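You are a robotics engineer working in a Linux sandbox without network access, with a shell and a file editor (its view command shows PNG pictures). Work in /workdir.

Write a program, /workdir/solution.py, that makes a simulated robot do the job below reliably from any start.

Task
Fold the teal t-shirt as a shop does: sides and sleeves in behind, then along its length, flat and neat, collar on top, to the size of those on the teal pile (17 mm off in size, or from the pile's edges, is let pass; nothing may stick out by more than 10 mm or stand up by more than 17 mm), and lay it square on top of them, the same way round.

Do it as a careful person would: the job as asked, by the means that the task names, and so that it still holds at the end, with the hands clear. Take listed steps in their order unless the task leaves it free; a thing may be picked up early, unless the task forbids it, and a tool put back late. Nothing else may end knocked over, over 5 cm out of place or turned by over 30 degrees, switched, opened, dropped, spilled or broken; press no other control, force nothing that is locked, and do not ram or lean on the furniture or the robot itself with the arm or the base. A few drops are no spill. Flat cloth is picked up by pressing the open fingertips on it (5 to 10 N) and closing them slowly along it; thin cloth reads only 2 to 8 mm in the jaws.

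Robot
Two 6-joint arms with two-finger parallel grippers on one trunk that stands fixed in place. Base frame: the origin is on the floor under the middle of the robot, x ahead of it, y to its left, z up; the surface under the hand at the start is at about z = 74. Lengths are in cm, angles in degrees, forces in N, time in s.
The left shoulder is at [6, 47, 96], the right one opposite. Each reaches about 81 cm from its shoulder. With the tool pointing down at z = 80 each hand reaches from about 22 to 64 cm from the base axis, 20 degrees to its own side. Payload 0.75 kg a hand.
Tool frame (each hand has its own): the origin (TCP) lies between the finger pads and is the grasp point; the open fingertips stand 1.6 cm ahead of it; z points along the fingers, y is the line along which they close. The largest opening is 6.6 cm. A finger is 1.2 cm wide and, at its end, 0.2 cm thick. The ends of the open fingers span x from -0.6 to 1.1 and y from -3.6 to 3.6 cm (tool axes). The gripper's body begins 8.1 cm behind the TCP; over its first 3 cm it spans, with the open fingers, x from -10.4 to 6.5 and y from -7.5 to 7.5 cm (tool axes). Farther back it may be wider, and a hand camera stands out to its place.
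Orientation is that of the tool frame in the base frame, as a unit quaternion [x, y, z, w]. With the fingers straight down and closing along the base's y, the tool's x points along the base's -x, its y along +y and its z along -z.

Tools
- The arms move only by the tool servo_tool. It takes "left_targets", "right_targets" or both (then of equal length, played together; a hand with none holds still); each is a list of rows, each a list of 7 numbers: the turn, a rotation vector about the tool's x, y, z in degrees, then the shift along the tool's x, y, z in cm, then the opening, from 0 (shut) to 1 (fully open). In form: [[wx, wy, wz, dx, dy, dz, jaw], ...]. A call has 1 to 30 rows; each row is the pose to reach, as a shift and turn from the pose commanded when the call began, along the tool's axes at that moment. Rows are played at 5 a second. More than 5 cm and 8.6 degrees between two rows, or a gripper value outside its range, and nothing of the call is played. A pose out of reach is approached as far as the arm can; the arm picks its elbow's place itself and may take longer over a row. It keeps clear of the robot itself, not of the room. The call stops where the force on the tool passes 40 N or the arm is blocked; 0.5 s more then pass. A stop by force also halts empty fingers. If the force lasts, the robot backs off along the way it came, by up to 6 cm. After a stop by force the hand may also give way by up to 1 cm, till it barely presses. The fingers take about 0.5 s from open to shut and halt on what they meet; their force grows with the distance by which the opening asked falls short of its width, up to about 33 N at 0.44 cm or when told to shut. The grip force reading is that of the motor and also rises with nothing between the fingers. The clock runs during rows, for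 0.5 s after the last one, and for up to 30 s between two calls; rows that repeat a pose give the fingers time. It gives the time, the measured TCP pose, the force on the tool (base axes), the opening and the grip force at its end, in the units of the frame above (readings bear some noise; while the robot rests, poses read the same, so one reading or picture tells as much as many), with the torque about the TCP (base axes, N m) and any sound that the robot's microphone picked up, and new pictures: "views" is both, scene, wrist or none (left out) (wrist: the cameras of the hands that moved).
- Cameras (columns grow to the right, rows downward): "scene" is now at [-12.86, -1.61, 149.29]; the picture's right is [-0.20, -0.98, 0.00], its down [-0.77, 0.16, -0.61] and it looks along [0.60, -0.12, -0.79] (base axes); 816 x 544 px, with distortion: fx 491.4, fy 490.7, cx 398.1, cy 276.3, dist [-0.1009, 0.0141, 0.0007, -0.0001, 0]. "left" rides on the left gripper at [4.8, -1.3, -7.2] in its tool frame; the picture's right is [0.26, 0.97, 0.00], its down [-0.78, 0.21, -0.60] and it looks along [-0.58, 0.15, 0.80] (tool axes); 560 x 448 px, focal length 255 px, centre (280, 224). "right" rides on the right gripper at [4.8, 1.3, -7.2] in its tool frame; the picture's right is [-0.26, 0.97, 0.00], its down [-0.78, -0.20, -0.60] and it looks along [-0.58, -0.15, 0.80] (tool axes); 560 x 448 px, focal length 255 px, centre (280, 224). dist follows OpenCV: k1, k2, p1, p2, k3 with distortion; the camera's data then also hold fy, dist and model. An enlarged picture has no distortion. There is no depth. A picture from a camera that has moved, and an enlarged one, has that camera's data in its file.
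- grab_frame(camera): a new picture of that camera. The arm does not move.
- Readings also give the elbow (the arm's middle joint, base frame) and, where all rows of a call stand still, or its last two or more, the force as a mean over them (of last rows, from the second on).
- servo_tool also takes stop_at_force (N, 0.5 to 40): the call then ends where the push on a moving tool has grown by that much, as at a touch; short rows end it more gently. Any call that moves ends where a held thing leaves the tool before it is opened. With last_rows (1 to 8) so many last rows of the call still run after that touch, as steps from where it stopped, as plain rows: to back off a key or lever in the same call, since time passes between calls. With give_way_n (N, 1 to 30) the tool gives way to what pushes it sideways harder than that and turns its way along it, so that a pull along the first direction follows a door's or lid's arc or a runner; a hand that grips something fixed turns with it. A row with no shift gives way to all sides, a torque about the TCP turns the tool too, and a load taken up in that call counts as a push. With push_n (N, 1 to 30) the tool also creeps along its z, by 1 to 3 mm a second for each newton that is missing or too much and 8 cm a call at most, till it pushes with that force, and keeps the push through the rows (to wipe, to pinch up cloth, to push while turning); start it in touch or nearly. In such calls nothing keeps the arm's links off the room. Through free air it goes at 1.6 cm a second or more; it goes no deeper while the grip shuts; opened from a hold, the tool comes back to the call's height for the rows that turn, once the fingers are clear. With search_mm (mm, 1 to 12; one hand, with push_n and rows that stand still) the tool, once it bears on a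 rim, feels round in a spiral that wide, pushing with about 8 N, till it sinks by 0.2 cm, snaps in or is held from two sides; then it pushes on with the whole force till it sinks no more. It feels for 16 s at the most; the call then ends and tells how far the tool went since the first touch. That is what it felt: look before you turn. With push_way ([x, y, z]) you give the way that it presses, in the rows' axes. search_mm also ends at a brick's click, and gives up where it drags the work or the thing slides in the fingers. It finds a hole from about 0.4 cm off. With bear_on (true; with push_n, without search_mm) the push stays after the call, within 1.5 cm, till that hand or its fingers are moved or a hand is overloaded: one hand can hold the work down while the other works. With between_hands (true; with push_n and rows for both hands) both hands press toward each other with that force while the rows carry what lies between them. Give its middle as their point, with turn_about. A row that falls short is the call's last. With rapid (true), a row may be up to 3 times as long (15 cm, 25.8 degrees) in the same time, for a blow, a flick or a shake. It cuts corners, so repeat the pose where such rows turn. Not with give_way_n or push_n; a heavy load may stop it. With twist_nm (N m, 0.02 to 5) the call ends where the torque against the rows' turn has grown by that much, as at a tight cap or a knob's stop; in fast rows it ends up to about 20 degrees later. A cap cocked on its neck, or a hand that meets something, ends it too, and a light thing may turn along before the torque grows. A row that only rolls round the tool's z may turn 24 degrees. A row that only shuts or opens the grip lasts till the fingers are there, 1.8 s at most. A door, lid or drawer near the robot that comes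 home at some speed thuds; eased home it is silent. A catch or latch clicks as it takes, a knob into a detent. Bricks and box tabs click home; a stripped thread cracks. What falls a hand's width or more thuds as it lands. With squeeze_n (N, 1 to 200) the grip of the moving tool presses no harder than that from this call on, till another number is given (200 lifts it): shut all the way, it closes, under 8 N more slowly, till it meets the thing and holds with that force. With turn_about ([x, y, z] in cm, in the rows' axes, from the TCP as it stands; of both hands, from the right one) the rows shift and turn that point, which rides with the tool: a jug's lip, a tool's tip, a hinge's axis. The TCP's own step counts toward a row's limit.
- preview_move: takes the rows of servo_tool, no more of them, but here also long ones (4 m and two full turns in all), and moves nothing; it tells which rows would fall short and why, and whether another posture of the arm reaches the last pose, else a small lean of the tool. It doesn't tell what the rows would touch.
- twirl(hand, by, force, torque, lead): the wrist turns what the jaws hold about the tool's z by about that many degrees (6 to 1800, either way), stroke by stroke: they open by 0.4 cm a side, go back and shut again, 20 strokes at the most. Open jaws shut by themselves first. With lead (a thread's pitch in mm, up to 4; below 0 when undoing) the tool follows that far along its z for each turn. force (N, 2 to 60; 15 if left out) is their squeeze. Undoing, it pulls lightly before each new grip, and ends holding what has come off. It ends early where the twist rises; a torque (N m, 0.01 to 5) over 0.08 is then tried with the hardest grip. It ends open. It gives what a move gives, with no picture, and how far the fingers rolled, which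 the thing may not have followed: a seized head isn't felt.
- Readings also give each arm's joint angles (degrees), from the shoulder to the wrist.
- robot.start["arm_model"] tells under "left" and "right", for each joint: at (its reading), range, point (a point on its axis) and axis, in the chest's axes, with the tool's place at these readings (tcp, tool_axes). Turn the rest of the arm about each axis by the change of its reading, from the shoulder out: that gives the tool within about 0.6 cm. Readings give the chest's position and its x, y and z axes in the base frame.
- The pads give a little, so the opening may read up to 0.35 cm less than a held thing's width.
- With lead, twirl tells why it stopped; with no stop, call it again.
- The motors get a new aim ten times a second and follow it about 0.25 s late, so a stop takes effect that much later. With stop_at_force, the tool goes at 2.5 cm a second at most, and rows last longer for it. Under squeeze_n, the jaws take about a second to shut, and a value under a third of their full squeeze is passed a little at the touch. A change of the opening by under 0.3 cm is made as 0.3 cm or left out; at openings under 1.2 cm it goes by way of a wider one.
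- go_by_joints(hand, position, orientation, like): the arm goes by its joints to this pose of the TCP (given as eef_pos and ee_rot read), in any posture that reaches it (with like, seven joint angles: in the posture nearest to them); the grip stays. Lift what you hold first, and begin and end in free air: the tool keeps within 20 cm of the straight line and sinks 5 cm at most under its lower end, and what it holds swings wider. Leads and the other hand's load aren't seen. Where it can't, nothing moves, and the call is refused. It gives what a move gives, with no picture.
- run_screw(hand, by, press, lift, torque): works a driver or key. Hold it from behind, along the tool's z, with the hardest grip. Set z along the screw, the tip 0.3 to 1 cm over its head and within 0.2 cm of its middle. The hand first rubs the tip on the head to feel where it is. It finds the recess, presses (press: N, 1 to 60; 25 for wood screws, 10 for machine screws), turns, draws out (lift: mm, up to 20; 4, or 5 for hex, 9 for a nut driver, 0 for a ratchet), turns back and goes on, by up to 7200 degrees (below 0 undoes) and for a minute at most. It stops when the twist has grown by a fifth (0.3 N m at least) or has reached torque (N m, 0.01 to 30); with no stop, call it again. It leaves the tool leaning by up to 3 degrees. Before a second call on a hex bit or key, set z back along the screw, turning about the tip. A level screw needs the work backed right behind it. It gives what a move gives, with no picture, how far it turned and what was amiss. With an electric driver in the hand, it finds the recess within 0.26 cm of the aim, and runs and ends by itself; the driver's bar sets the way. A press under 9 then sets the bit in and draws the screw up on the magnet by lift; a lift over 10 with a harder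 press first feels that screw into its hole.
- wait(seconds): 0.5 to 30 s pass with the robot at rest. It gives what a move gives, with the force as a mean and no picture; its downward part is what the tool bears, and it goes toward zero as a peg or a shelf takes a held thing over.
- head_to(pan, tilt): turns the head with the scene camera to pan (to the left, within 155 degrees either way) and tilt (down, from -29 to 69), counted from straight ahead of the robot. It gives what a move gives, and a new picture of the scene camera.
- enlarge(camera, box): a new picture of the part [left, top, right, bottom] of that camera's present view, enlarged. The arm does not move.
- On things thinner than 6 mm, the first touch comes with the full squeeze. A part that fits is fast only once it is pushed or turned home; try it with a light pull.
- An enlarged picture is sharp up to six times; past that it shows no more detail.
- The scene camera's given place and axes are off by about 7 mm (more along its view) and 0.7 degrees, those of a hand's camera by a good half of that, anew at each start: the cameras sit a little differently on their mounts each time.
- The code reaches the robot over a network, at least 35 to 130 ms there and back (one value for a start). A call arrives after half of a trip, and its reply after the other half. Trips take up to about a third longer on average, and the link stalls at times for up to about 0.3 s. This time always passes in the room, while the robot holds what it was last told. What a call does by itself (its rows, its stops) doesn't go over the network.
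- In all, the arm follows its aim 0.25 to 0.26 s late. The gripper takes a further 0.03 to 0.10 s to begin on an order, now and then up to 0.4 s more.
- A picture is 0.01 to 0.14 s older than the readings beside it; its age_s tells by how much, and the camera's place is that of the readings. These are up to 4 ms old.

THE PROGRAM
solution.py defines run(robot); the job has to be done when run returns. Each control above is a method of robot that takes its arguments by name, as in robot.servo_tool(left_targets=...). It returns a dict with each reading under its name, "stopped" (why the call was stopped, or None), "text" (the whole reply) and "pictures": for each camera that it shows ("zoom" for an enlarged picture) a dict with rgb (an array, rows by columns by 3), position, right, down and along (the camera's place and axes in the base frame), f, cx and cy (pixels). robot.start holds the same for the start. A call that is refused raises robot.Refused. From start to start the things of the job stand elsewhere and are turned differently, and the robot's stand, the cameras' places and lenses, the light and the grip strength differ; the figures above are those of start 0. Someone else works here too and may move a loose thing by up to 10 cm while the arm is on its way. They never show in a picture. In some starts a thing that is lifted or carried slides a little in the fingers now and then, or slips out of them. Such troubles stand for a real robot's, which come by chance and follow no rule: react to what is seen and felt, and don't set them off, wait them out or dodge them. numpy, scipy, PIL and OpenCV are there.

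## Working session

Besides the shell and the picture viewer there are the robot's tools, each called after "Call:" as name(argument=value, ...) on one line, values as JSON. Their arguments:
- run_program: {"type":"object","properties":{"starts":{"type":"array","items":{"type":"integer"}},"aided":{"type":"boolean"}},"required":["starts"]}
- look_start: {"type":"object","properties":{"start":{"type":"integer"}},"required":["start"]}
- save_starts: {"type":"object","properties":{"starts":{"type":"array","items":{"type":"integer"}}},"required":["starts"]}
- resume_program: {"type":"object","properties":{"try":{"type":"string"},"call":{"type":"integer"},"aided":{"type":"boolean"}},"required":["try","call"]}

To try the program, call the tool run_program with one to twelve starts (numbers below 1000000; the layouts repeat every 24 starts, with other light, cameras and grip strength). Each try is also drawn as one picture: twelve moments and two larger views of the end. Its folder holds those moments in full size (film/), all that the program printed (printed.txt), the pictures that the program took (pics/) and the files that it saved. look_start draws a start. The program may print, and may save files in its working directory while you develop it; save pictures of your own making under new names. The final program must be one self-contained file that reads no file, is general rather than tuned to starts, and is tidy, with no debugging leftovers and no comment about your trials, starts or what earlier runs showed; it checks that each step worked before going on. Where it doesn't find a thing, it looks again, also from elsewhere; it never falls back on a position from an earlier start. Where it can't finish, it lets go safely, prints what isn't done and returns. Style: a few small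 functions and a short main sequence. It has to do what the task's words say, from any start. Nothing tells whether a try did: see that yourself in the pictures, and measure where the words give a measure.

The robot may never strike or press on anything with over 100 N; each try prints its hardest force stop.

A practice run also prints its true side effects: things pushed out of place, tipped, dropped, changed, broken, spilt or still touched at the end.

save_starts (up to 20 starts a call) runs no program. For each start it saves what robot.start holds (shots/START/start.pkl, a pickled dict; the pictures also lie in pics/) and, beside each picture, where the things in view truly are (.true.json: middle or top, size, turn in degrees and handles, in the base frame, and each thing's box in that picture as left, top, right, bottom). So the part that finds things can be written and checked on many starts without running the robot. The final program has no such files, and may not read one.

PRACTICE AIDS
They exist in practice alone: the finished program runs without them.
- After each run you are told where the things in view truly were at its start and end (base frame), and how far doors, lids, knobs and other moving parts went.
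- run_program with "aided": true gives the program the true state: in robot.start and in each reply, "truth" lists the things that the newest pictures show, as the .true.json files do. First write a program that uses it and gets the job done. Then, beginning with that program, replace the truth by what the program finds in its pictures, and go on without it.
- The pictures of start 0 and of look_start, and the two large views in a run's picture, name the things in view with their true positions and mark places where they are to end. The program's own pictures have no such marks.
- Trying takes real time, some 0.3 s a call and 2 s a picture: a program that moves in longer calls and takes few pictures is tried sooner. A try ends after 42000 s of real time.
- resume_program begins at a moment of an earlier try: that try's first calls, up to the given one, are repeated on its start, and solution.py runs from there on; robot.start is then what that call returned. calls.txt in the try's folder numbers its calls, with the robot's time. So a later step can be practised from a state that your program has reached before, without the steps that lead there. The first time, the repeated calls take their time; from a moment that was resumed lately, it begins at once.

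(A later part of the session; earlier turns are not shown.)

View /workdir/tmp/a.jpg

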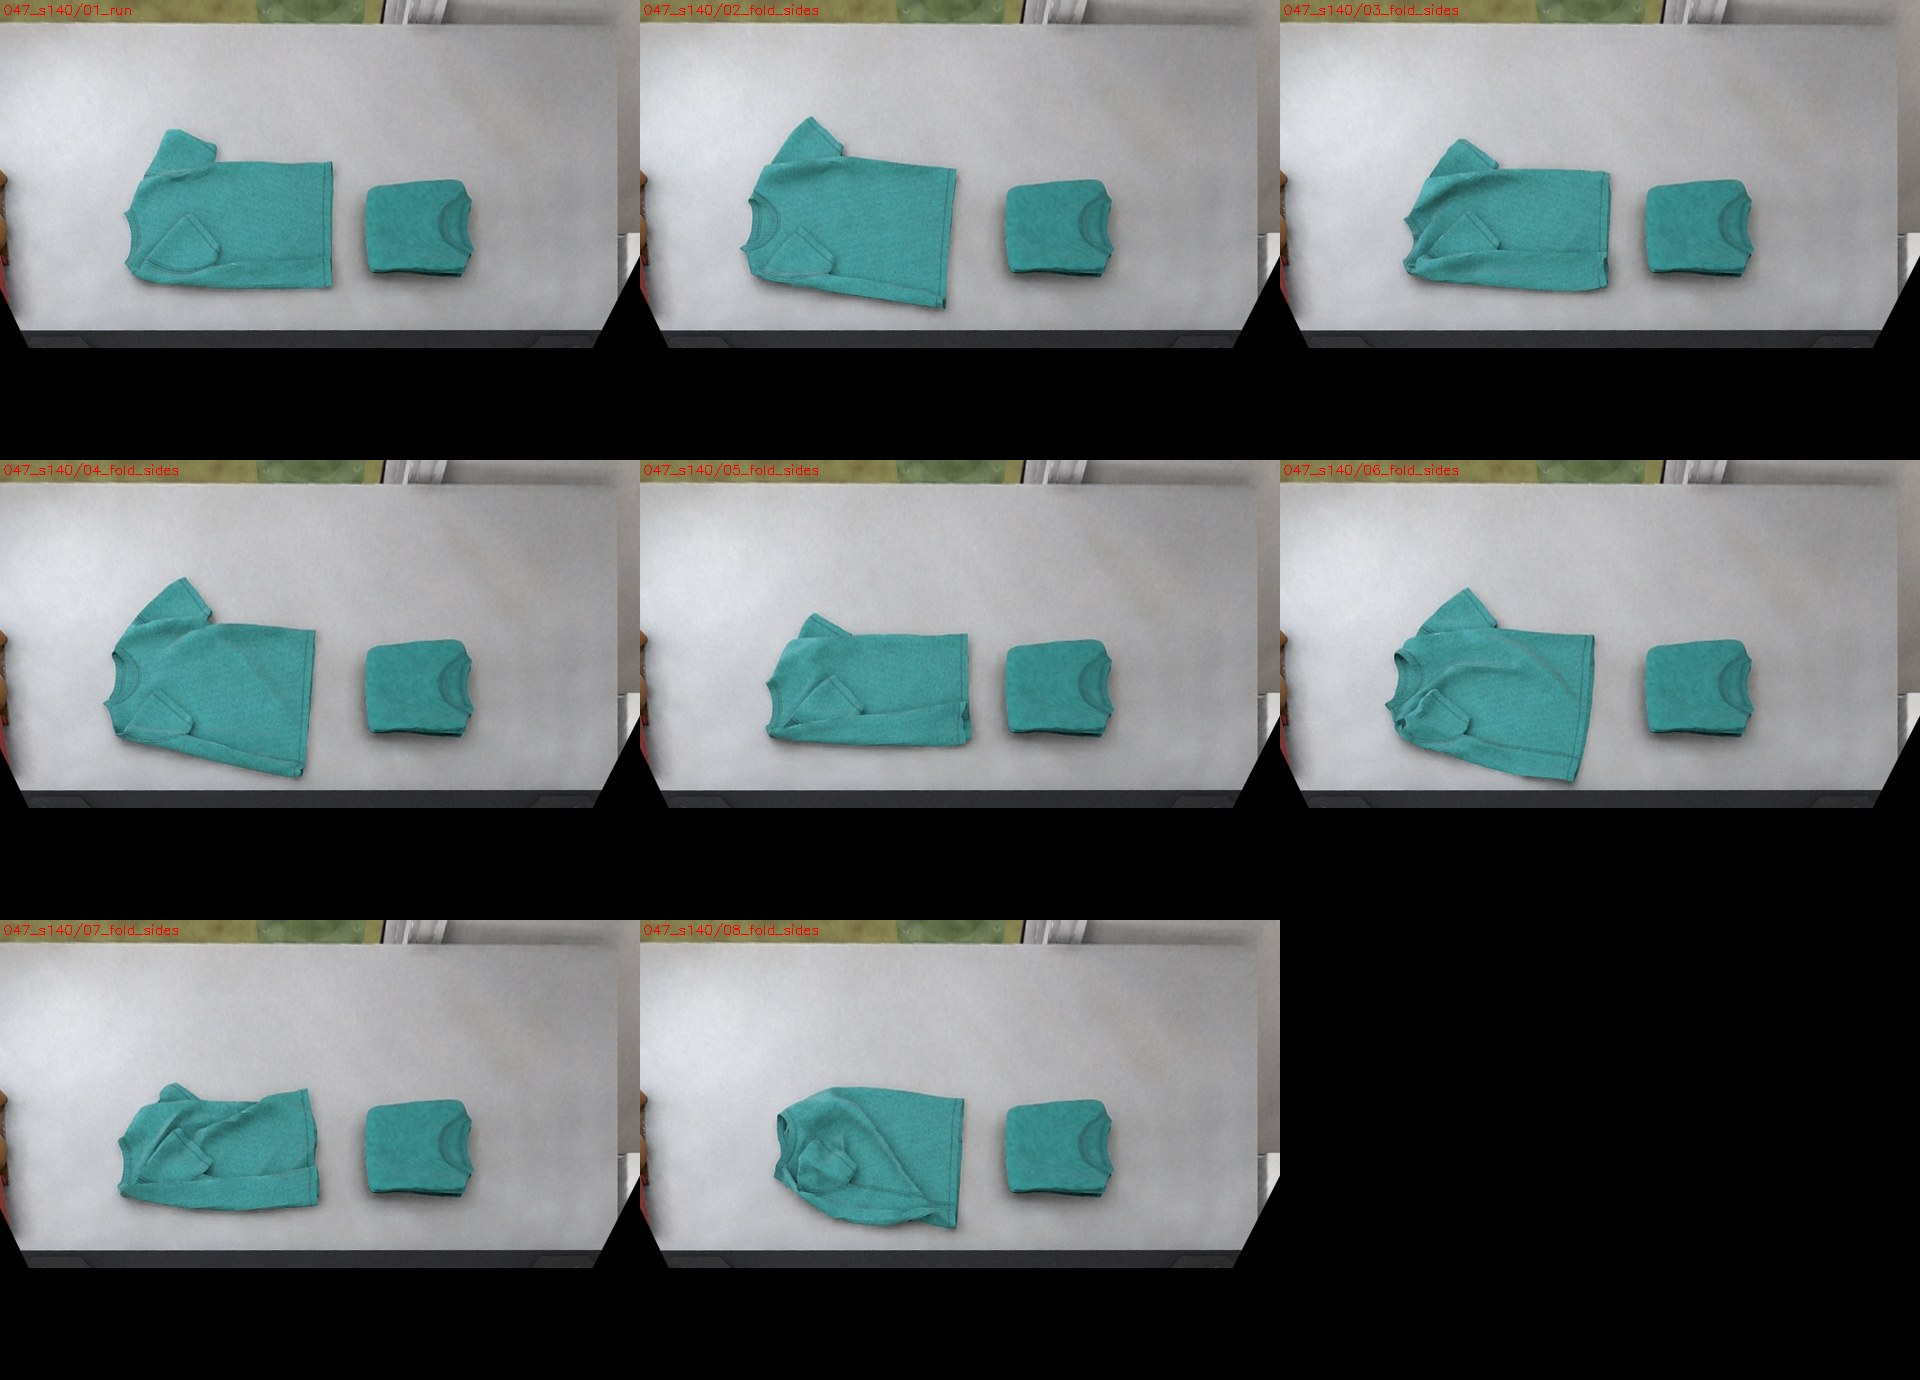

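```bash
cd /workdir && wc -l dev/*.py solution.py && ls runs | tail -20
```

```text
    21 dev/apex.py
    59 dev/b3.py
   112 dev/b4.py
   146 dev/b5.py
   183 dev/b6.py
    17 dev/btest.py
     9 dev/build.py
    15 dev/calview.py
    14 dev/checkdata.py
    15 dev/checkdata2.py
    12 dev/checktest.py
    17 dev/cigars.py
    31 dev/collars.py
   622 dev/core.py
   452 dev/core_b4.py
   504 dev/core_b5.py
   513 dev/core_b6.py
   621 dev/core_e7.py
     8 dev/crop.py
    47 dev/dry.py
     8 dev/dry0.py
    15 dev/dry2.py
    13 dev/dry4.py
    15 dev/dry5.py
    23 dev/dry6.py
    51 dev/dry7.py
    24 dev/drye.py
    37 dev/e1.py
    42 dev/e4.py
    18 dev/e5.py
    39 dev/e7.py
    53 dev/e8.py
    23 dev/ends.py
    14 dev/facedata.py
    16 dev/facetest.py
    48 dev/fake.py
  1132 dev/final_037.py
    20 dev/first.py
    26 dev/gridview.py
    19 dev/hemtest.py
    24 dev/hooks.py
    22 dev/ik.py
    13 dev/laden.py
  1270 dev/last_dev.py
    91 dev/lib0.py
  1193 dev/main.py
  1028 dev/main_031.py
  1026 dev/main_033.py
  1108 dev/main_034.py
  1144 dev/main_035.py
  1164 dev/main_036.py
  1170 dev/main_037.py
  1054 dev/main_sidepush.py
  1173 dev/main_sleeve_exp.py
    60 dev/measure.py
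    14 dev/mont.py
    15 dev/pairs.py
    23 dev/pushfit.py
    20 dev/pushlog.py
    23 dev/pushlog2.py
    19 dev/pushres.py
    18 dev/pushsim.py
    15 dev/seq.py
    19 dev/sleeves.py
    10 dev/sleeveview.py
    19 dev/spans.py
    32 dev/stereo.py
    14 dev/tails.py
    14 dev/tops.py
    19 dev/trans.py
    15 dev/truthtab.py
    22 dev/wedge.py
    10 dev/wedge2.py
    25 dev/wedge3.py
    12 dev/wedge4.py
    25 dev/widths.py
    19 dev/widths2.py
  1132 solution.py
 18128 total
037_start134
037_start135
037_start136
037_start137
037_start138
037_start139
037_start140
037_start141
037_start142
037_start143
038_start140
039_start140
040_start140
041_start140
042_start140
043_start140
044_start140
045_start140
046_start140
047_start140
```

```bash
cd /workdir && sed -n 1,520p dev/main.py
```

```text
"""Folds the teal t-shirt as a shop does and lays it square on the teal pile."""
from itertools import cycle

import cv2
import numpy as np
from scipy.ndimage import map_coordinates, maximum_filter1d, uniform_filter1d
from scipy.optimize import least_squares
from scipy.spatial.transform import Rotation

TABLE = 74.0
SHOULDER = {"left": np.array([6.0, 47.0, 96.0]), "right": np.array([6.0, -47.0, 96.0])}
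PARK = {"left": (24, 64, 112), "right": (24, -64, 112)}
HAND, TIP, JAW, REACH, FAST = 20.0, 1.6, 6.6, 58.5, 9.0
SCALE, FAR, NEAR, LEFT, RIGHT = 10, 92, 18, 66, -70
UP = np.array([0.0, 0.0, 1.0])
SIDE = {"left": 1, "right": -1}


class Trouble(Exception):
    """A step did not work out."""


def need(fine, otherwise):
    if not fine:
        raise Trouble(otherwise)


# ---------------------------------------------------------------- geometry

def norm(v):
    return np.linalg.norm(v, axis=-1)


def unit(v):
    return np.asarray(v, float) / (norm(v) + 1e-9)


def way(degrees):
    return np.array([np.cos(np.radians(degrees)), np.sin(np.radians(degrees))])


def angle(v):
    return np.degrees(np.arctan2(v[1], v[0]))


def wrap(degrees, period=360):
    return (degrees + period / 2) % period - period / 2


def at(xy, height):
    return np.array([xy[0], xy[1], TABLE + height])


def turn(axis, degrees):
    return Rotation.from_rotvec(np.asarray(axis, float) * degrees, degrees=True).as_matrix()


def tool(yaw, lean=0.0):
    """Fingers down, closing across the direction yaw and leaning toward it."""
    return turn(UP, yaw) @ turn([0, -1, 0], lean) @ np.diag([-1.0, 1.0, -1.0])


def bearing(hand, p):
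    return angle(np.asarray(p)[:2] - SHOULDER[hand][:2])


def within_reach(hand, tip, R):
    """The pose nearest to the one asked for that the arm reaches, by leaning the tool outward."""
    out = tip - SHOULDER[hand]
    far = min(norm(out), REACH + HAND + TIP - 0.3)
    out = unit(out)
    most = np.arccos(np.clip((far ** 2 + (HAND + TIP) ** 2 - REACH ** 2) / (2 * far * (HAND + TIP)), -1, 1))
    excess = np.arccos(np.clip(out @ R[:, 2], -1, 1)) - most
    if excess > 0:
        R = turn(unit(np.cross(R[:, 2], out)), np.degrees(excess)) @ R
    return SHOULDER[hand] + far * out, R


def leg(hand, start, goal):
    """The poses from one waypoint to the next, as a function of the fraction covered."""
    p, (q, Q) = start[0], within_reach(hand, np.asarray(goal[0], float), goal[1])
    R, Q = turn(UP, -bearing(hand, p)) @ start[1], turn(UP, -bearing(hand, q)) @ Q
    spin = Rotation.from_matrix(R.T @ Q).as_rotvec(degrees=True)

    def pose(t):
        place = p + (q - p) * t
        return *within_reach(hand, place, turn(UP, bearing(hand, place)) @ R @ turn(spin, t)), goal[2]
    return pose


def give(hand, place, force):
    """How far the soft joints yield to a force on the fingertips."""
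    out = np.append(place[:2] - SHOULDER[hand][:2], 0)
    axes = np.array([unit(out), np.cross(UP, unit(out)), UP])
    return axes @ force * [1 / 12, out @ out / 18000, out @ out / 40000] @ axes


def tilted(R, toward, degrees):
    """The orientation with the wrist leaning toward a direction, so that the fingers trail."""
    return turn(np.append(way(toward + 90), 0), degrees) @ R


def upright(hand, xy, yaw, toward, lean):
    """A hand's orientation at xy, turned to the yaw and leaning toward a direction as far as it may."""
    ahead = bearing(hand, xy)
    lean = np.clip(min(norm(xy - SHOULDER[hand][:2]) / 2.2, 2.8 * (xy[0] - 25)), 0, lean)
    return tilted(tool(ahead + np.clip(yaw - ahead, -145, 145)), toward, lean)


def pinch_pose(hand, xy, out, tilt=0.0, facing=None, least=0):
    """A reachable orientation that closes nearly along the direction out, and the direction that it gets.

    The fingertips are level but for the tilt, which lowers the one on that side."""
    options = []
    for yaw in bearing(hand, xy) + np.arange(-88, 89, 2):
        closing = out + wrap(yaw + 90 - out, 180)
        for lean in range(least, 46, 2):
            R = tilted(tool(yaw, lean), closing, tilt)
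            if norm(at(xy, 0) - (HAND + TIP) * R[:, 2] - SHOULDER[hand]) < REACH - 0.4:
                backward = facing is not None and abs(wrap(closing + facing - yaw)) > 90
                cost = abs(closing - out) + lean + 4 * max(0, lean - 28)
                options.append((cost, R @ turn(UP, 180 * backward), closing))
                break
    need(options, "the cloth is out of reach")
    return min(options, key=lambda o: o[0])[1:]


# -------------------------------------------------------------------- arms

class Arms:
    """Moves the fingertips along waypoints (place, orientation, opening) in the base frame."""

    def __init__(self, robot):
        self.robot, self.reply = robot, robot.start
        self.offset = {h: np.zeros(3) for h in SHOULDER}
        self.aim = {h: (*self.pose(h), float(self.opening(h) > 1.5)) for h in SHOULDER}
        self.astray, self.closing = set(), {}

    def pose(self, hand):
        R = Rotation.from_quat(self.reply[hand + "_ee_rot"]).as_matrix()
        return self.reply[hand + "_eef_pos"] + TIP * R[:, 2] + self.offset[hand], R

    def place(self, hand):
        return self.aim[hand][0][:2]

    def yaw(self, hand):
        ahead = bearing(hand, self.place(hand))
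        return ahead + wrap(angle(self.aim[hand][1][:2, 1]) - 90 - ahead)

    def apart(self):
        return norm(self.place("left") - self.place("right"))

    def opening(self, hand):
        return self.reply[hand + "_opening"]

    def holds(self, hand, least=0.03):
        return self.aim[hand][2] == 0 and self.opening(hand) > least

    def sample(self, paths, step):
        """Rows along the waypoints, each as long as the step and the servo allow."""
        rows, ts, most = [self.aim], np.linspace(0, 1, 41), max(7.6, 1.7 * step)
        for goals in zip(*paths.values()):
            legs = {h: leg(h, rows[-1][h], goal) for h, goal in zip(paths, goals)}
            cost = np.max([[max(norm(q - TIP * Q[:, 2] - p + TIP * R[:, 2]) / step,
                                np.degrees(Rotation.from_matrix(R.T @ Q).magnitude()) / most)
                            for (p, R, _), (q, Q, _) in zip(poses, poses[1:])]
                           for poses in ([pose(t) for t in ts] for pose in legs.values())], 0)
            spent = np.append(0, np.cumsum(cost + 1e-9))
            for t in np.interp(np.linspace(0, spent[-1], int(np.ceil(spent[-1])) + 1)[1:], spent, ts):
                rows.append({h: pose(t) for h, pose in legs.items()})
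        return rows[1:]

    def move(self, paths, step=4.4, **options):
        """Plays the paths together; tells whether they ran to their end."""
        rows = self.sample(paths, step)
        for i in range(0, len(rows), 30):
            targets = {}
            for h in paths:
                p, R, _ = self.aim[h]
                targets[h + "_targets"] = [
                    [*Rotation.from_matrix(R.T @ Q).as_rotvec(degrees=True).tolist(),
                     *(R.T @ (q - TIP * Q[:, 2] - p + TIP * R[:, 2])).tolist(), float(jaw)]
                    for q, Q, jaw in (row[h] for row in rows[i:i + 30])]
            self.reply = self.robot.servo_tool(**targets, rapid=step > 4.5, **options)
            self.aim.update(rows[i:i + 30][-1])
            log("move", self, paths)
            if self.reply["stopped"] or "short by" in self.reply["text"]:
                missed = any(norm(self.pose(h)[0] - self.aim[h][0]) > 4 for h in paths)
                self.aim.update({h: (*self.pose(h), self.aim[h][2]) for h in paths})
                self.astray.update(paths)
                if self.reply["stopped"] or missed:
                    return False
        return True

    def shifted(self, hand, by, jaw=None):
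        p, R, now = self.aim[hand]
        return p + by, R, now if jaw is None else jaw

    def settle(self, *hands):
        """Makes up for the distance by which the hands trail their aims."""
        self.move({h: [self.shifted(h, np.clip(self.aim[h][0] - self.pose(h)[0], -1.5, 1.5))] for h in hands})

    def park(self, *hands):
        """Takes the open hands out of the picture, by the joints where the aim is no longer known."""
        home = {h: (np.array(PARK[h], float), tool(bearing(h, PARK[h])), 1) for h in hands}
        rise = {h: (at(self.place(h), max(self.aim[h][0][2] - TABLE, 18)), self.aim[h][1], 1) for h in hands}
        self.move({h: [rise[h], home[h]] for h in hands}, step=FAST)
        for h in self.astray & set(hands):
            p, R, _ = home[h]
            try:
                self.reply = self.robot.go_by_joints(hand=h, position=(p - TIP * R[:, 2] - self.offset[h]).tolist(),
                                                     orientation=Rotation.from_matrix(R).as_quat().tolist())
            except self.robot.Refused:
                log("REFUSED park")
                continue
            self.aim[h] = home[h]
            self.astray.discard(h)

    def press(self, poses, force):
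        """Sets the fingertips down at each hand's waypoint and presses them on with about that force."""
        self.move({h: [(at(self.place(h), max(self.aim[h][0][2] - TABLE, 14)), self.aim[h][1], jaw),
                       (p + 13 * UP, R, jaw), (p + 8 * UP, R, jaw)] for h, (p, R, jaw) in poses.items()}, step=FAST)
        self.move({h: [(p + height * UP, R, jaw) for height in (4.5, 2.6, 1.8)] for h, (p, R, jaw) in poses.items()})
        soft = {h: give(h, p, UP)[2] for h, (p, _, _) in poses.items()}
        lag = {h: np.clip(self.pose(h)[0] - self.aim[h][0], [-2, -2, -2], [2, 2, 0.9]) for h in poses}
        self.move({h: [(p - lag[h] - force * soft[h] * UP, R, jaw)] for h, (p, R, jaw) in poses.items()}, step=1.8)
        for _ in range(3):
            lack = {h: force - self.reply[h + "_ft_force"][2] for h in poses}
            light = {h: [self.shifted(h, -(0.2 + min(lack[h], 6) * soft[h]) * UP)] for h in poses if lack[h] > 2.5}
            if light:
                self.move(light)

    def pinch(self, spots, force, opening=4.6, floor=0.0):
        """Pinches the cloth up between fingers that close on each hand's (place, direction)."""
        poses = {}
        for h, (xy, closing) in spots.items():
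            R, self.closing[h] = pinch_pose(h, xy, closing)
            poses[h] = at(xy, floor + 0.25 + 1.1 * norm(R[:2, 2])), R, opening / JAW
        self.press(poses, force)
        self.move({h: [self.shifted(h, 0, 0)] for h in spots})
        self.raise_grip({h: pose[0] for h, pose in poses.items()})

    def gather(self, spots, force, opening=4.8, tilt=0.0, floor=0.0, facing=None, leans=None):
        """Takes all layers of an edge: a finger pins each hand's place, the other sweeps in from its direction."""
        poses, sweep = {}, {}
        for h, (xy, out) in spots.items():
            R, self.closing[h] = pinch_pose(h, xy + way(out) * opening / 2, out, tilt, facing, leans[h] if leans else 0)
            sweep[h] = opening / 2 * np.sign(R[:2, 1] @ way(out))
            poses[h] = at(xy, floor + 0.3 + 1.1 * abs(R[2, 0])) + sweep[h] * R[:, 1], R, opening / JAW
        self.press(poses, force)
        lag = {h: give(h, self.aim[h][0], 4 * np.append(way(self.closing[h]), 0)) for h in spots}
        self.move({h: [self.shifted(h, -t * sweep[h] * self.aim[h][1][:, 1] - lag[h], opening / JAW * jaw)
                       for t, jaw in ((0.2, 0.9), (0.5, 0.6), (0.8, 0.28), (0.9, 0))] for h in spots})
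        self.raise_grip({h: at(xy, floor + 0.5) for h, (xy, _) in spots.items()})

    def raise_grip(self, places):
        self.move({h: [(p + height * UP, self.aim[h][1], 0) for height in (1.0, 2.5)] for h, p in places.items()})

    def carry(self, paths, step=4.4):
        """Plays the paths with cloth in the hands, and makes sure that it is still there."""
        need(self.move(paths, step) and all(map(self.holds, paths)), "the cloth slipped out, or an arm was stopped")

    def release(self, *hands, toward=None, stroke=3.0):
        """Lets go and leaves; a held edge is stroked over in the direction given for its hand."""
        on = {h: np.append(way(toward[h]), 0) if h in (toward or {}) else np.zeros(3) for h in hands}
        stops = (0, 0), (0.1, 0), (stroke / 2, 0), (stroke, 1), (stroke, 7)
        self.move({h: [self.shifted(h, far * on[h] + high * UP, 0.45) for far, high in stops] for h in hands})
        self.park(*hands)


# ------------------------------------------------------------------ camera

def project(picture, points):
    seen = (np.asarray(points, float) - picture["position"]) @ np.array(
        [picture["right"], picture["down"], picture["along"]]).T
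    x, y = seen[..., 0] / seen[..., 2], seen[..., 1] / seen[..., 2]
    k1, k2 = picture.get("dist", (0, 0))[:2]
    r = x * x + y * y
    gain = picture["f"] * (1 + k1 * r + k2 * r * r)
    return np.stack([gain * x + picture["cx"], gain * y + picture["cy"]], -1)


def corrected(picture, error):
    axes = np.array([picture["right"], picture["down"], picture["along"]])
    right, down, along = Rotation.from_rotvec(error[:3], degrees=True).as_matrix() @ axes
    return dict(picture, position=picture["position"] + error[3:6] @ axes, right=right, down=down, along=along)


def teal(rgb):
    r, g, b = cv2.GaussianBlur(rgb, (3, 3), 0).astype(np.float32).transpose(2, 0, 1)
    return ((g + b) * 0.39 - r > 4) & (b > 0.7 * g) & (b < 1.25 * g)


def to_table(pixels):
    return np.array([FAR, LEFT]) - np.asarray(pixels, float)[..., ::-1] / SCALE


def to_map(xy):
    return (np.array([FAR, LEFT]) - np.asarray(xy, float))[..., ::-1] * SCALE


FINGER = np.array([(0, 3.35, 0), (0, 3.45, 0)] + [(x, y, -5) for x in (-2.7, 0.9) for y in (3.35, 5.7)])


def find_fingers(picture, middle, R):
    """How clearly the two dark wedges of the open fingers show, and the pixel half way between their tips."""
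    light = np.log(np.maximum(picture["rgb"].max(2), 150 * teal(picture["rgb"])) + 10, dtype=np.float32)
    shape, near = np.zeros((2, *light.shape), np.uint8)
    for side in (-1, 1):
        corners = np.int32(project(picture, middle + (FINGER * [1, side, 1]) @ R.T).round())
        cv2.fillConvexPoly(shape, cv2.convexHull(corners), 1)
        cv2.circle(near, corners[0], int(picture["f"] / 60), 1, -1)
    near &= cv2.dilate(shape, np.ones((19, 19)))
    x, y, w, h = cv2.boundingRect(near)
    kernel = np.float32((near > shape) / np.sum(near > shape) - (near & shape) / np.sum(near & shape))
    _, contrast, _, place = cv2.minMaxLoc(cv2.matchTemplate(light, kernel[y:y + h, x:x + w], cv2.TM_CCORR))
    return contrast, *(project(picture, middle) + place - [x, y])


class Eye:
    """The head camera, matched to the arms by looking at their fingertips."""

    def __init__(self, robot):
        self.robot, self.error, self.pan = robot, np.zeros(12), None
        self.turn_to(0)

    def turn_to(self, pan):
        if pan != self.pan:
            self.pan, self.scene = pan, self.robot.head_to(pan=pan, tilt=50)["pictures"]["scene"]

    def picture(self, points):
        """An enlarged picture that takes in these points."""
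        pixels = project(corrected(self.scene, self.error), points)
        box = np.clip([pixels.min(0), pixels.max(0)], 0, self.scene["rgb"].shape[1::-1]).ravel()
        reply = self.robot.enlarge(camera="scene", box=box.tolist())
        self.reply = reply  # dev
        return corrected(reply["pictures"]["zoom"], self.error)

    def views(self):
        """The table from straight above, SCALE pixels to the centimetre: seen straight ahead, then from other sides."""
        xy = to_table(np.stack(np.meshgrid(np.arange((LEFT - RIGHT) * SCALE), np.arange((FAR - NEAR) * SCALE)), -1))
        for pan in (0, -20, 20):
            self.turn_to(pan)
            picture = self.picture([at((x, y), 0) for x in (22, 88) for y in (-62, 62)])
            pixels = project(picture, np.dstack([xy, np.full(xy.shape[:2], TABLE + 0.3)])).astype(np.float32)
            yield cv2.remap(picture["rgb"], pixels[..., 0], pixels[..., 1], cv2.INTER_LINEAR)

    def raised(self, outline, height):
        """Where an outline in such a view truly lies if it is that high above the table."""
        camera = corrected(self.scene, self.error)["position"]
        return outline + (camera[:2] - outline) * (height - 0.3) / (camera[2] - TABLE)

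    def sight(self, arms, hand, xy):
        """Holds the fingertips over a place; gives where they are read to be, their picture and their pixel in it."""
        R = tool(angle(np.subtract(xy, self.scene["position"][:2])))
        arms.move({hand: [(at(xy, height), R, 1) for height in (15, 10, 10)]})
        p, R = arms.pose(hand)
        middle = p + 0.9 * R[:, 0]
        picture = self.picture([p + [a, b, c] for a in (-4, 4) for b in (-9, 9) for c in (0, 3)])
        _, *pixel = max(find_fingers(picture, middle, R @ turn([a, 0, c], 4)) for a in (-1, 0, 1) for c in (-1, 0, 1))
        return hand, middle, picture, pixel

    def calibrate(self, arms):
        """Finds by how much the camera and each hand are off their readings."""
        sights = []
        for hand, places in (("left", [(33, 42), (60, 44), (52, 19), (33, 20), (35, 7)]),
                             ("right", [(31, 0), (45, -9), (56, -24), (38, -38)])):
            sights += [self.sight(arms, hand, xy) for xy in places]
            arms.park(hand)

        def gaps(e):
            return np.array([(project(corrected(picture, e), middle + (e[6:9] if hand == "left" else e[9:])) - pixel)
                             * 90 / picture["f"] for hand, middle, picture, pixel in sights])

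        for loss in ("soft_l1", "cauchy"):
            self.error = least_squares(lambda e: np.append(gaps(e) / 0.15, e / np.repeat([0.9, 0.9, 0.4, 0.4], 3)),
                                       self.error, loss=loss, f_scale=1.5).x
        dump("cal", sights, self.error, gaps(self.error))
        log("cal", self.error, norm(gaps(self.error)))
        need(np.sum(norm(gaps(self.error)) < 0.6) > 5, "the fingertips cannot be made out")
        for hand, offset in (("left", self.error[6:9]), ("right", self.error[9:])):
            arms.offset[hand] = offset * [1, 1, 0]
            arms.aim[hand] = arms.shifted(hand, arms.offset[hand])


def outlines(mask, least=60):
    mask = cv2.morphologyEx(mask.astype(np.uint8), cv2.MORPH_OPEN, np.ones((5, 5)))
    found = cv2.findContours(mask, cv2.RETR_EXTERNAL, cv2.CHAIN_APPROX_NONE)[0]
    return [to_table(c[:, 0]) for c in sorted(found, key=cv2.contourArea, reverse=True)
            if cv2.contourArea(c) > least * SCALE ** 2]


def area(outline):
    return cv2.contourArea(np.float32(outline))


def filled(outline, grow=0.0):
    mask = np.zeros(((FAR - NEAR) * SCALE, (LEFT - RIGHT) * SCALE), np.uint8)
    pixels = [np.int32(np.round(to_map(outline)))]
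    cv2.fillPoly(mask, pixels, 1)
    if grow:
        cv2.polylines(mask, pixels, True, 1, int(2 * grow * SCALE))
    return mask > 0


def squareness(outline):
    return area(outline) / np.prod(cv2.minAreaRect(np.float32(outline))[1])


def pieces(mask):
    """The outlines of the teal things, even where two of them touch."""
    parts = outlines(mask, 150)
    if len(parts) == 1:
        mask = filled(parts[0])
        depth = cv2.distanceTransform(mask.astype(np.uint8), cv2.DIST_L2, 5)
        for core in np.arange(1, 9, 0.25):
            cores = outlines(depth > core * SCALE, 2)
            if len(cores) > 1:
                a, b = (cv2.distanceTransform(np.uint8(~filled(c)), cv2.DIST_L2, 5) for c in cores[:2])
                parts = outlines(mask & (a < b))[:1] + outlines(mask & (a > b))[:1]
                break
    return parts


# ------------------------------------------------------------------- shirt

HALF = np.array([(0, -1.0), (2.8, -0.7), (5, 0), (6, -1.1), (14, -3.7), (20, -7.2), (25.2, -10.6), (19.8, -19.3),
                 (16.4, -17.7), (16.3, -43.5), (0, -43.5)])
WIDTH, LENGTH, PILE, LADEN, FRONT = 18.6, 22.4, 4.2, 9.4, 0.031


def along(half, step=0.5):
    """Evenly spaced points round a shape given by its right half, and its outward normals there."""
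    polygon, points, normals = np.vstack([half, half[-2:0:-1] * [-1, 1]]), [], []
    for a, b in zip(polygon, np.roll(polygon, -1, 0)):
        count = max(1, int(norm(b - a) / step))
        points.extend(a + (b - a) * (np.arange(count)[:, None] + 0.5) / count)
        normals.extend([way(angle(b - a) + 90)] * count)
    return np.array(points), np.array(normals)


EDGE, NORMALS = along(HALF)
YOKE, OTHER_YOKE = ((EDGE[:, 1] > -9) & (abs(side * EDGE[:, 0] - 3) < 11) for side in (1, -1))
SLEEVE, OTHER_SLEEVE = ((EDGE[:, 1] > -19.4) & (side * EDGE[:, 0] > 16.5) & (side * NORMALS[:, 0] > 0)
                        for side in (1, -1))
CORNER, HEM = norm(EDGE - HALF[-2]) < 10, EDGE[:, 1] < -29


class Frame:
    """Places on a flat thing: across it to the right, and along it toward its collar."""

    def __init__(self, origin, heading):
        self.origin, self.heading = np.array(origin, float), heading
        self.axes = np.array([way(heading - 90), way(heading)])

    def __call__(self, *place):
        return self.origin + np.squeeze(place) @ self.axes

    def local(self, xy):
        return (xy - self.origin) @ self.axes.T


def edge_distance(outline):
    """Distance from the outline, negative inside, as a function of places on the table."""
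    mask = np.uint8(filled(outline))
    field = (cv2.distanceTransform(1 - mask, cv2.DIST_L2, 5) - cv2.distanceTransform(mask, cv2.DIST_L2, 5)) / SCALE
    return lambda xy: map_coordinates(field, np.moveaxis(to_map(xy), -1, 0)[::-1], order=1, mode="nearest")


def refit(outline, frame, points, normals):
    """The frame moved so that these points of the shape lie on the outline, and which of them then do."""
    distance = edge_distance(outline)

    def gaps(frame):
        place, out = frame(points), 0.5 * normals @ frame.axes
        return np.where(distance(place + out) - distance(place - out) > 0.6, distance(place), 9)

    for slack in (2.5, 1.5, 1.0):
        near = points[np.abs(gaps(frame)) < slack]
        if len(near) > 5:
            start = np.array([*frame.origin, frame.heading])
            best = least_squares(lambda v: np.append(distance(Frame(v[:2], v[2])(near)), 0.1 * (v - start)), start,
                                 loss="soft_l1", f_scale=0.3, diff_step=1e-3).x
            frame = Frame(best[:2], best[2])
    return frame, np.abs(gaps(frame)) < 0.9


def match(outline, part, guess, shift, spin):
    """The frame near the guess in which this part of the shirt's edge follows the outline, and the share that does."""
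    points, normals, distance = EDGE[part], NORMALS[part], edge_distance(outline)
    anchor = points[norm(points - points.mean(0)).argmin()]
    away = norm(outline[::4] - guess(anchor))
    places, best = outline[::4][away < max(shift, away.min() + 1)], (np.inf,)
    for heading in guess.heading + np.arange(-spin, spin + 1, 3):
        frame = Frame((0, 0), heading)
        cost = sum(np.minimum(abs(distance(places[:, None] + frame(points - depth * normals - anchor)) + depth), 1.2)
                   for depth in (0, 1.2)).mean(1)
        if cost.min() < best[0]:
            best = cost.min(), Frame(places[cost.argmin()] - frame(anchor), heading)
    frame, on_edge = refit(outline, best[1], points, normals)
    return frame, on_edge.mean()


def neckline(view, frame):
    """How clearly the seam of the deep neckline, which only the front has, can be followed round the collar."""
    t, r = np.meshgrid(np.linspace(0, 1.15, 23), np.arange(3.4, 7.9, 0.1), indexing="ij")
    pixels = to_map(frame(np.dstack([r * np.sin(t), -1.2 - r * np.cos(t)])))
    grey = map_coordinates(np.log(cv2.GaussianBlur(view[..., 1:].mean(2), (0, 0), 0.8) + 5), pixels.T[::-1], order=1).T
    dark = np.clip(np.minimum(grey[:, 6:], grey[:, :-6]) - grey[:, 3:-3], -0.08, 0.08)
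    best = np.zeros_like(dark[0])
    for ray in dark:
        best = ray + maximum_filter1d(best, 3)
    return best.max() / len(dark)


def rim(local, across):
    """How far a shape reaches forward at these places across it."""
    return np.array([max(local[abs(local[:, 0] - u) < 0.3, 1], default=0) for u in across])
```

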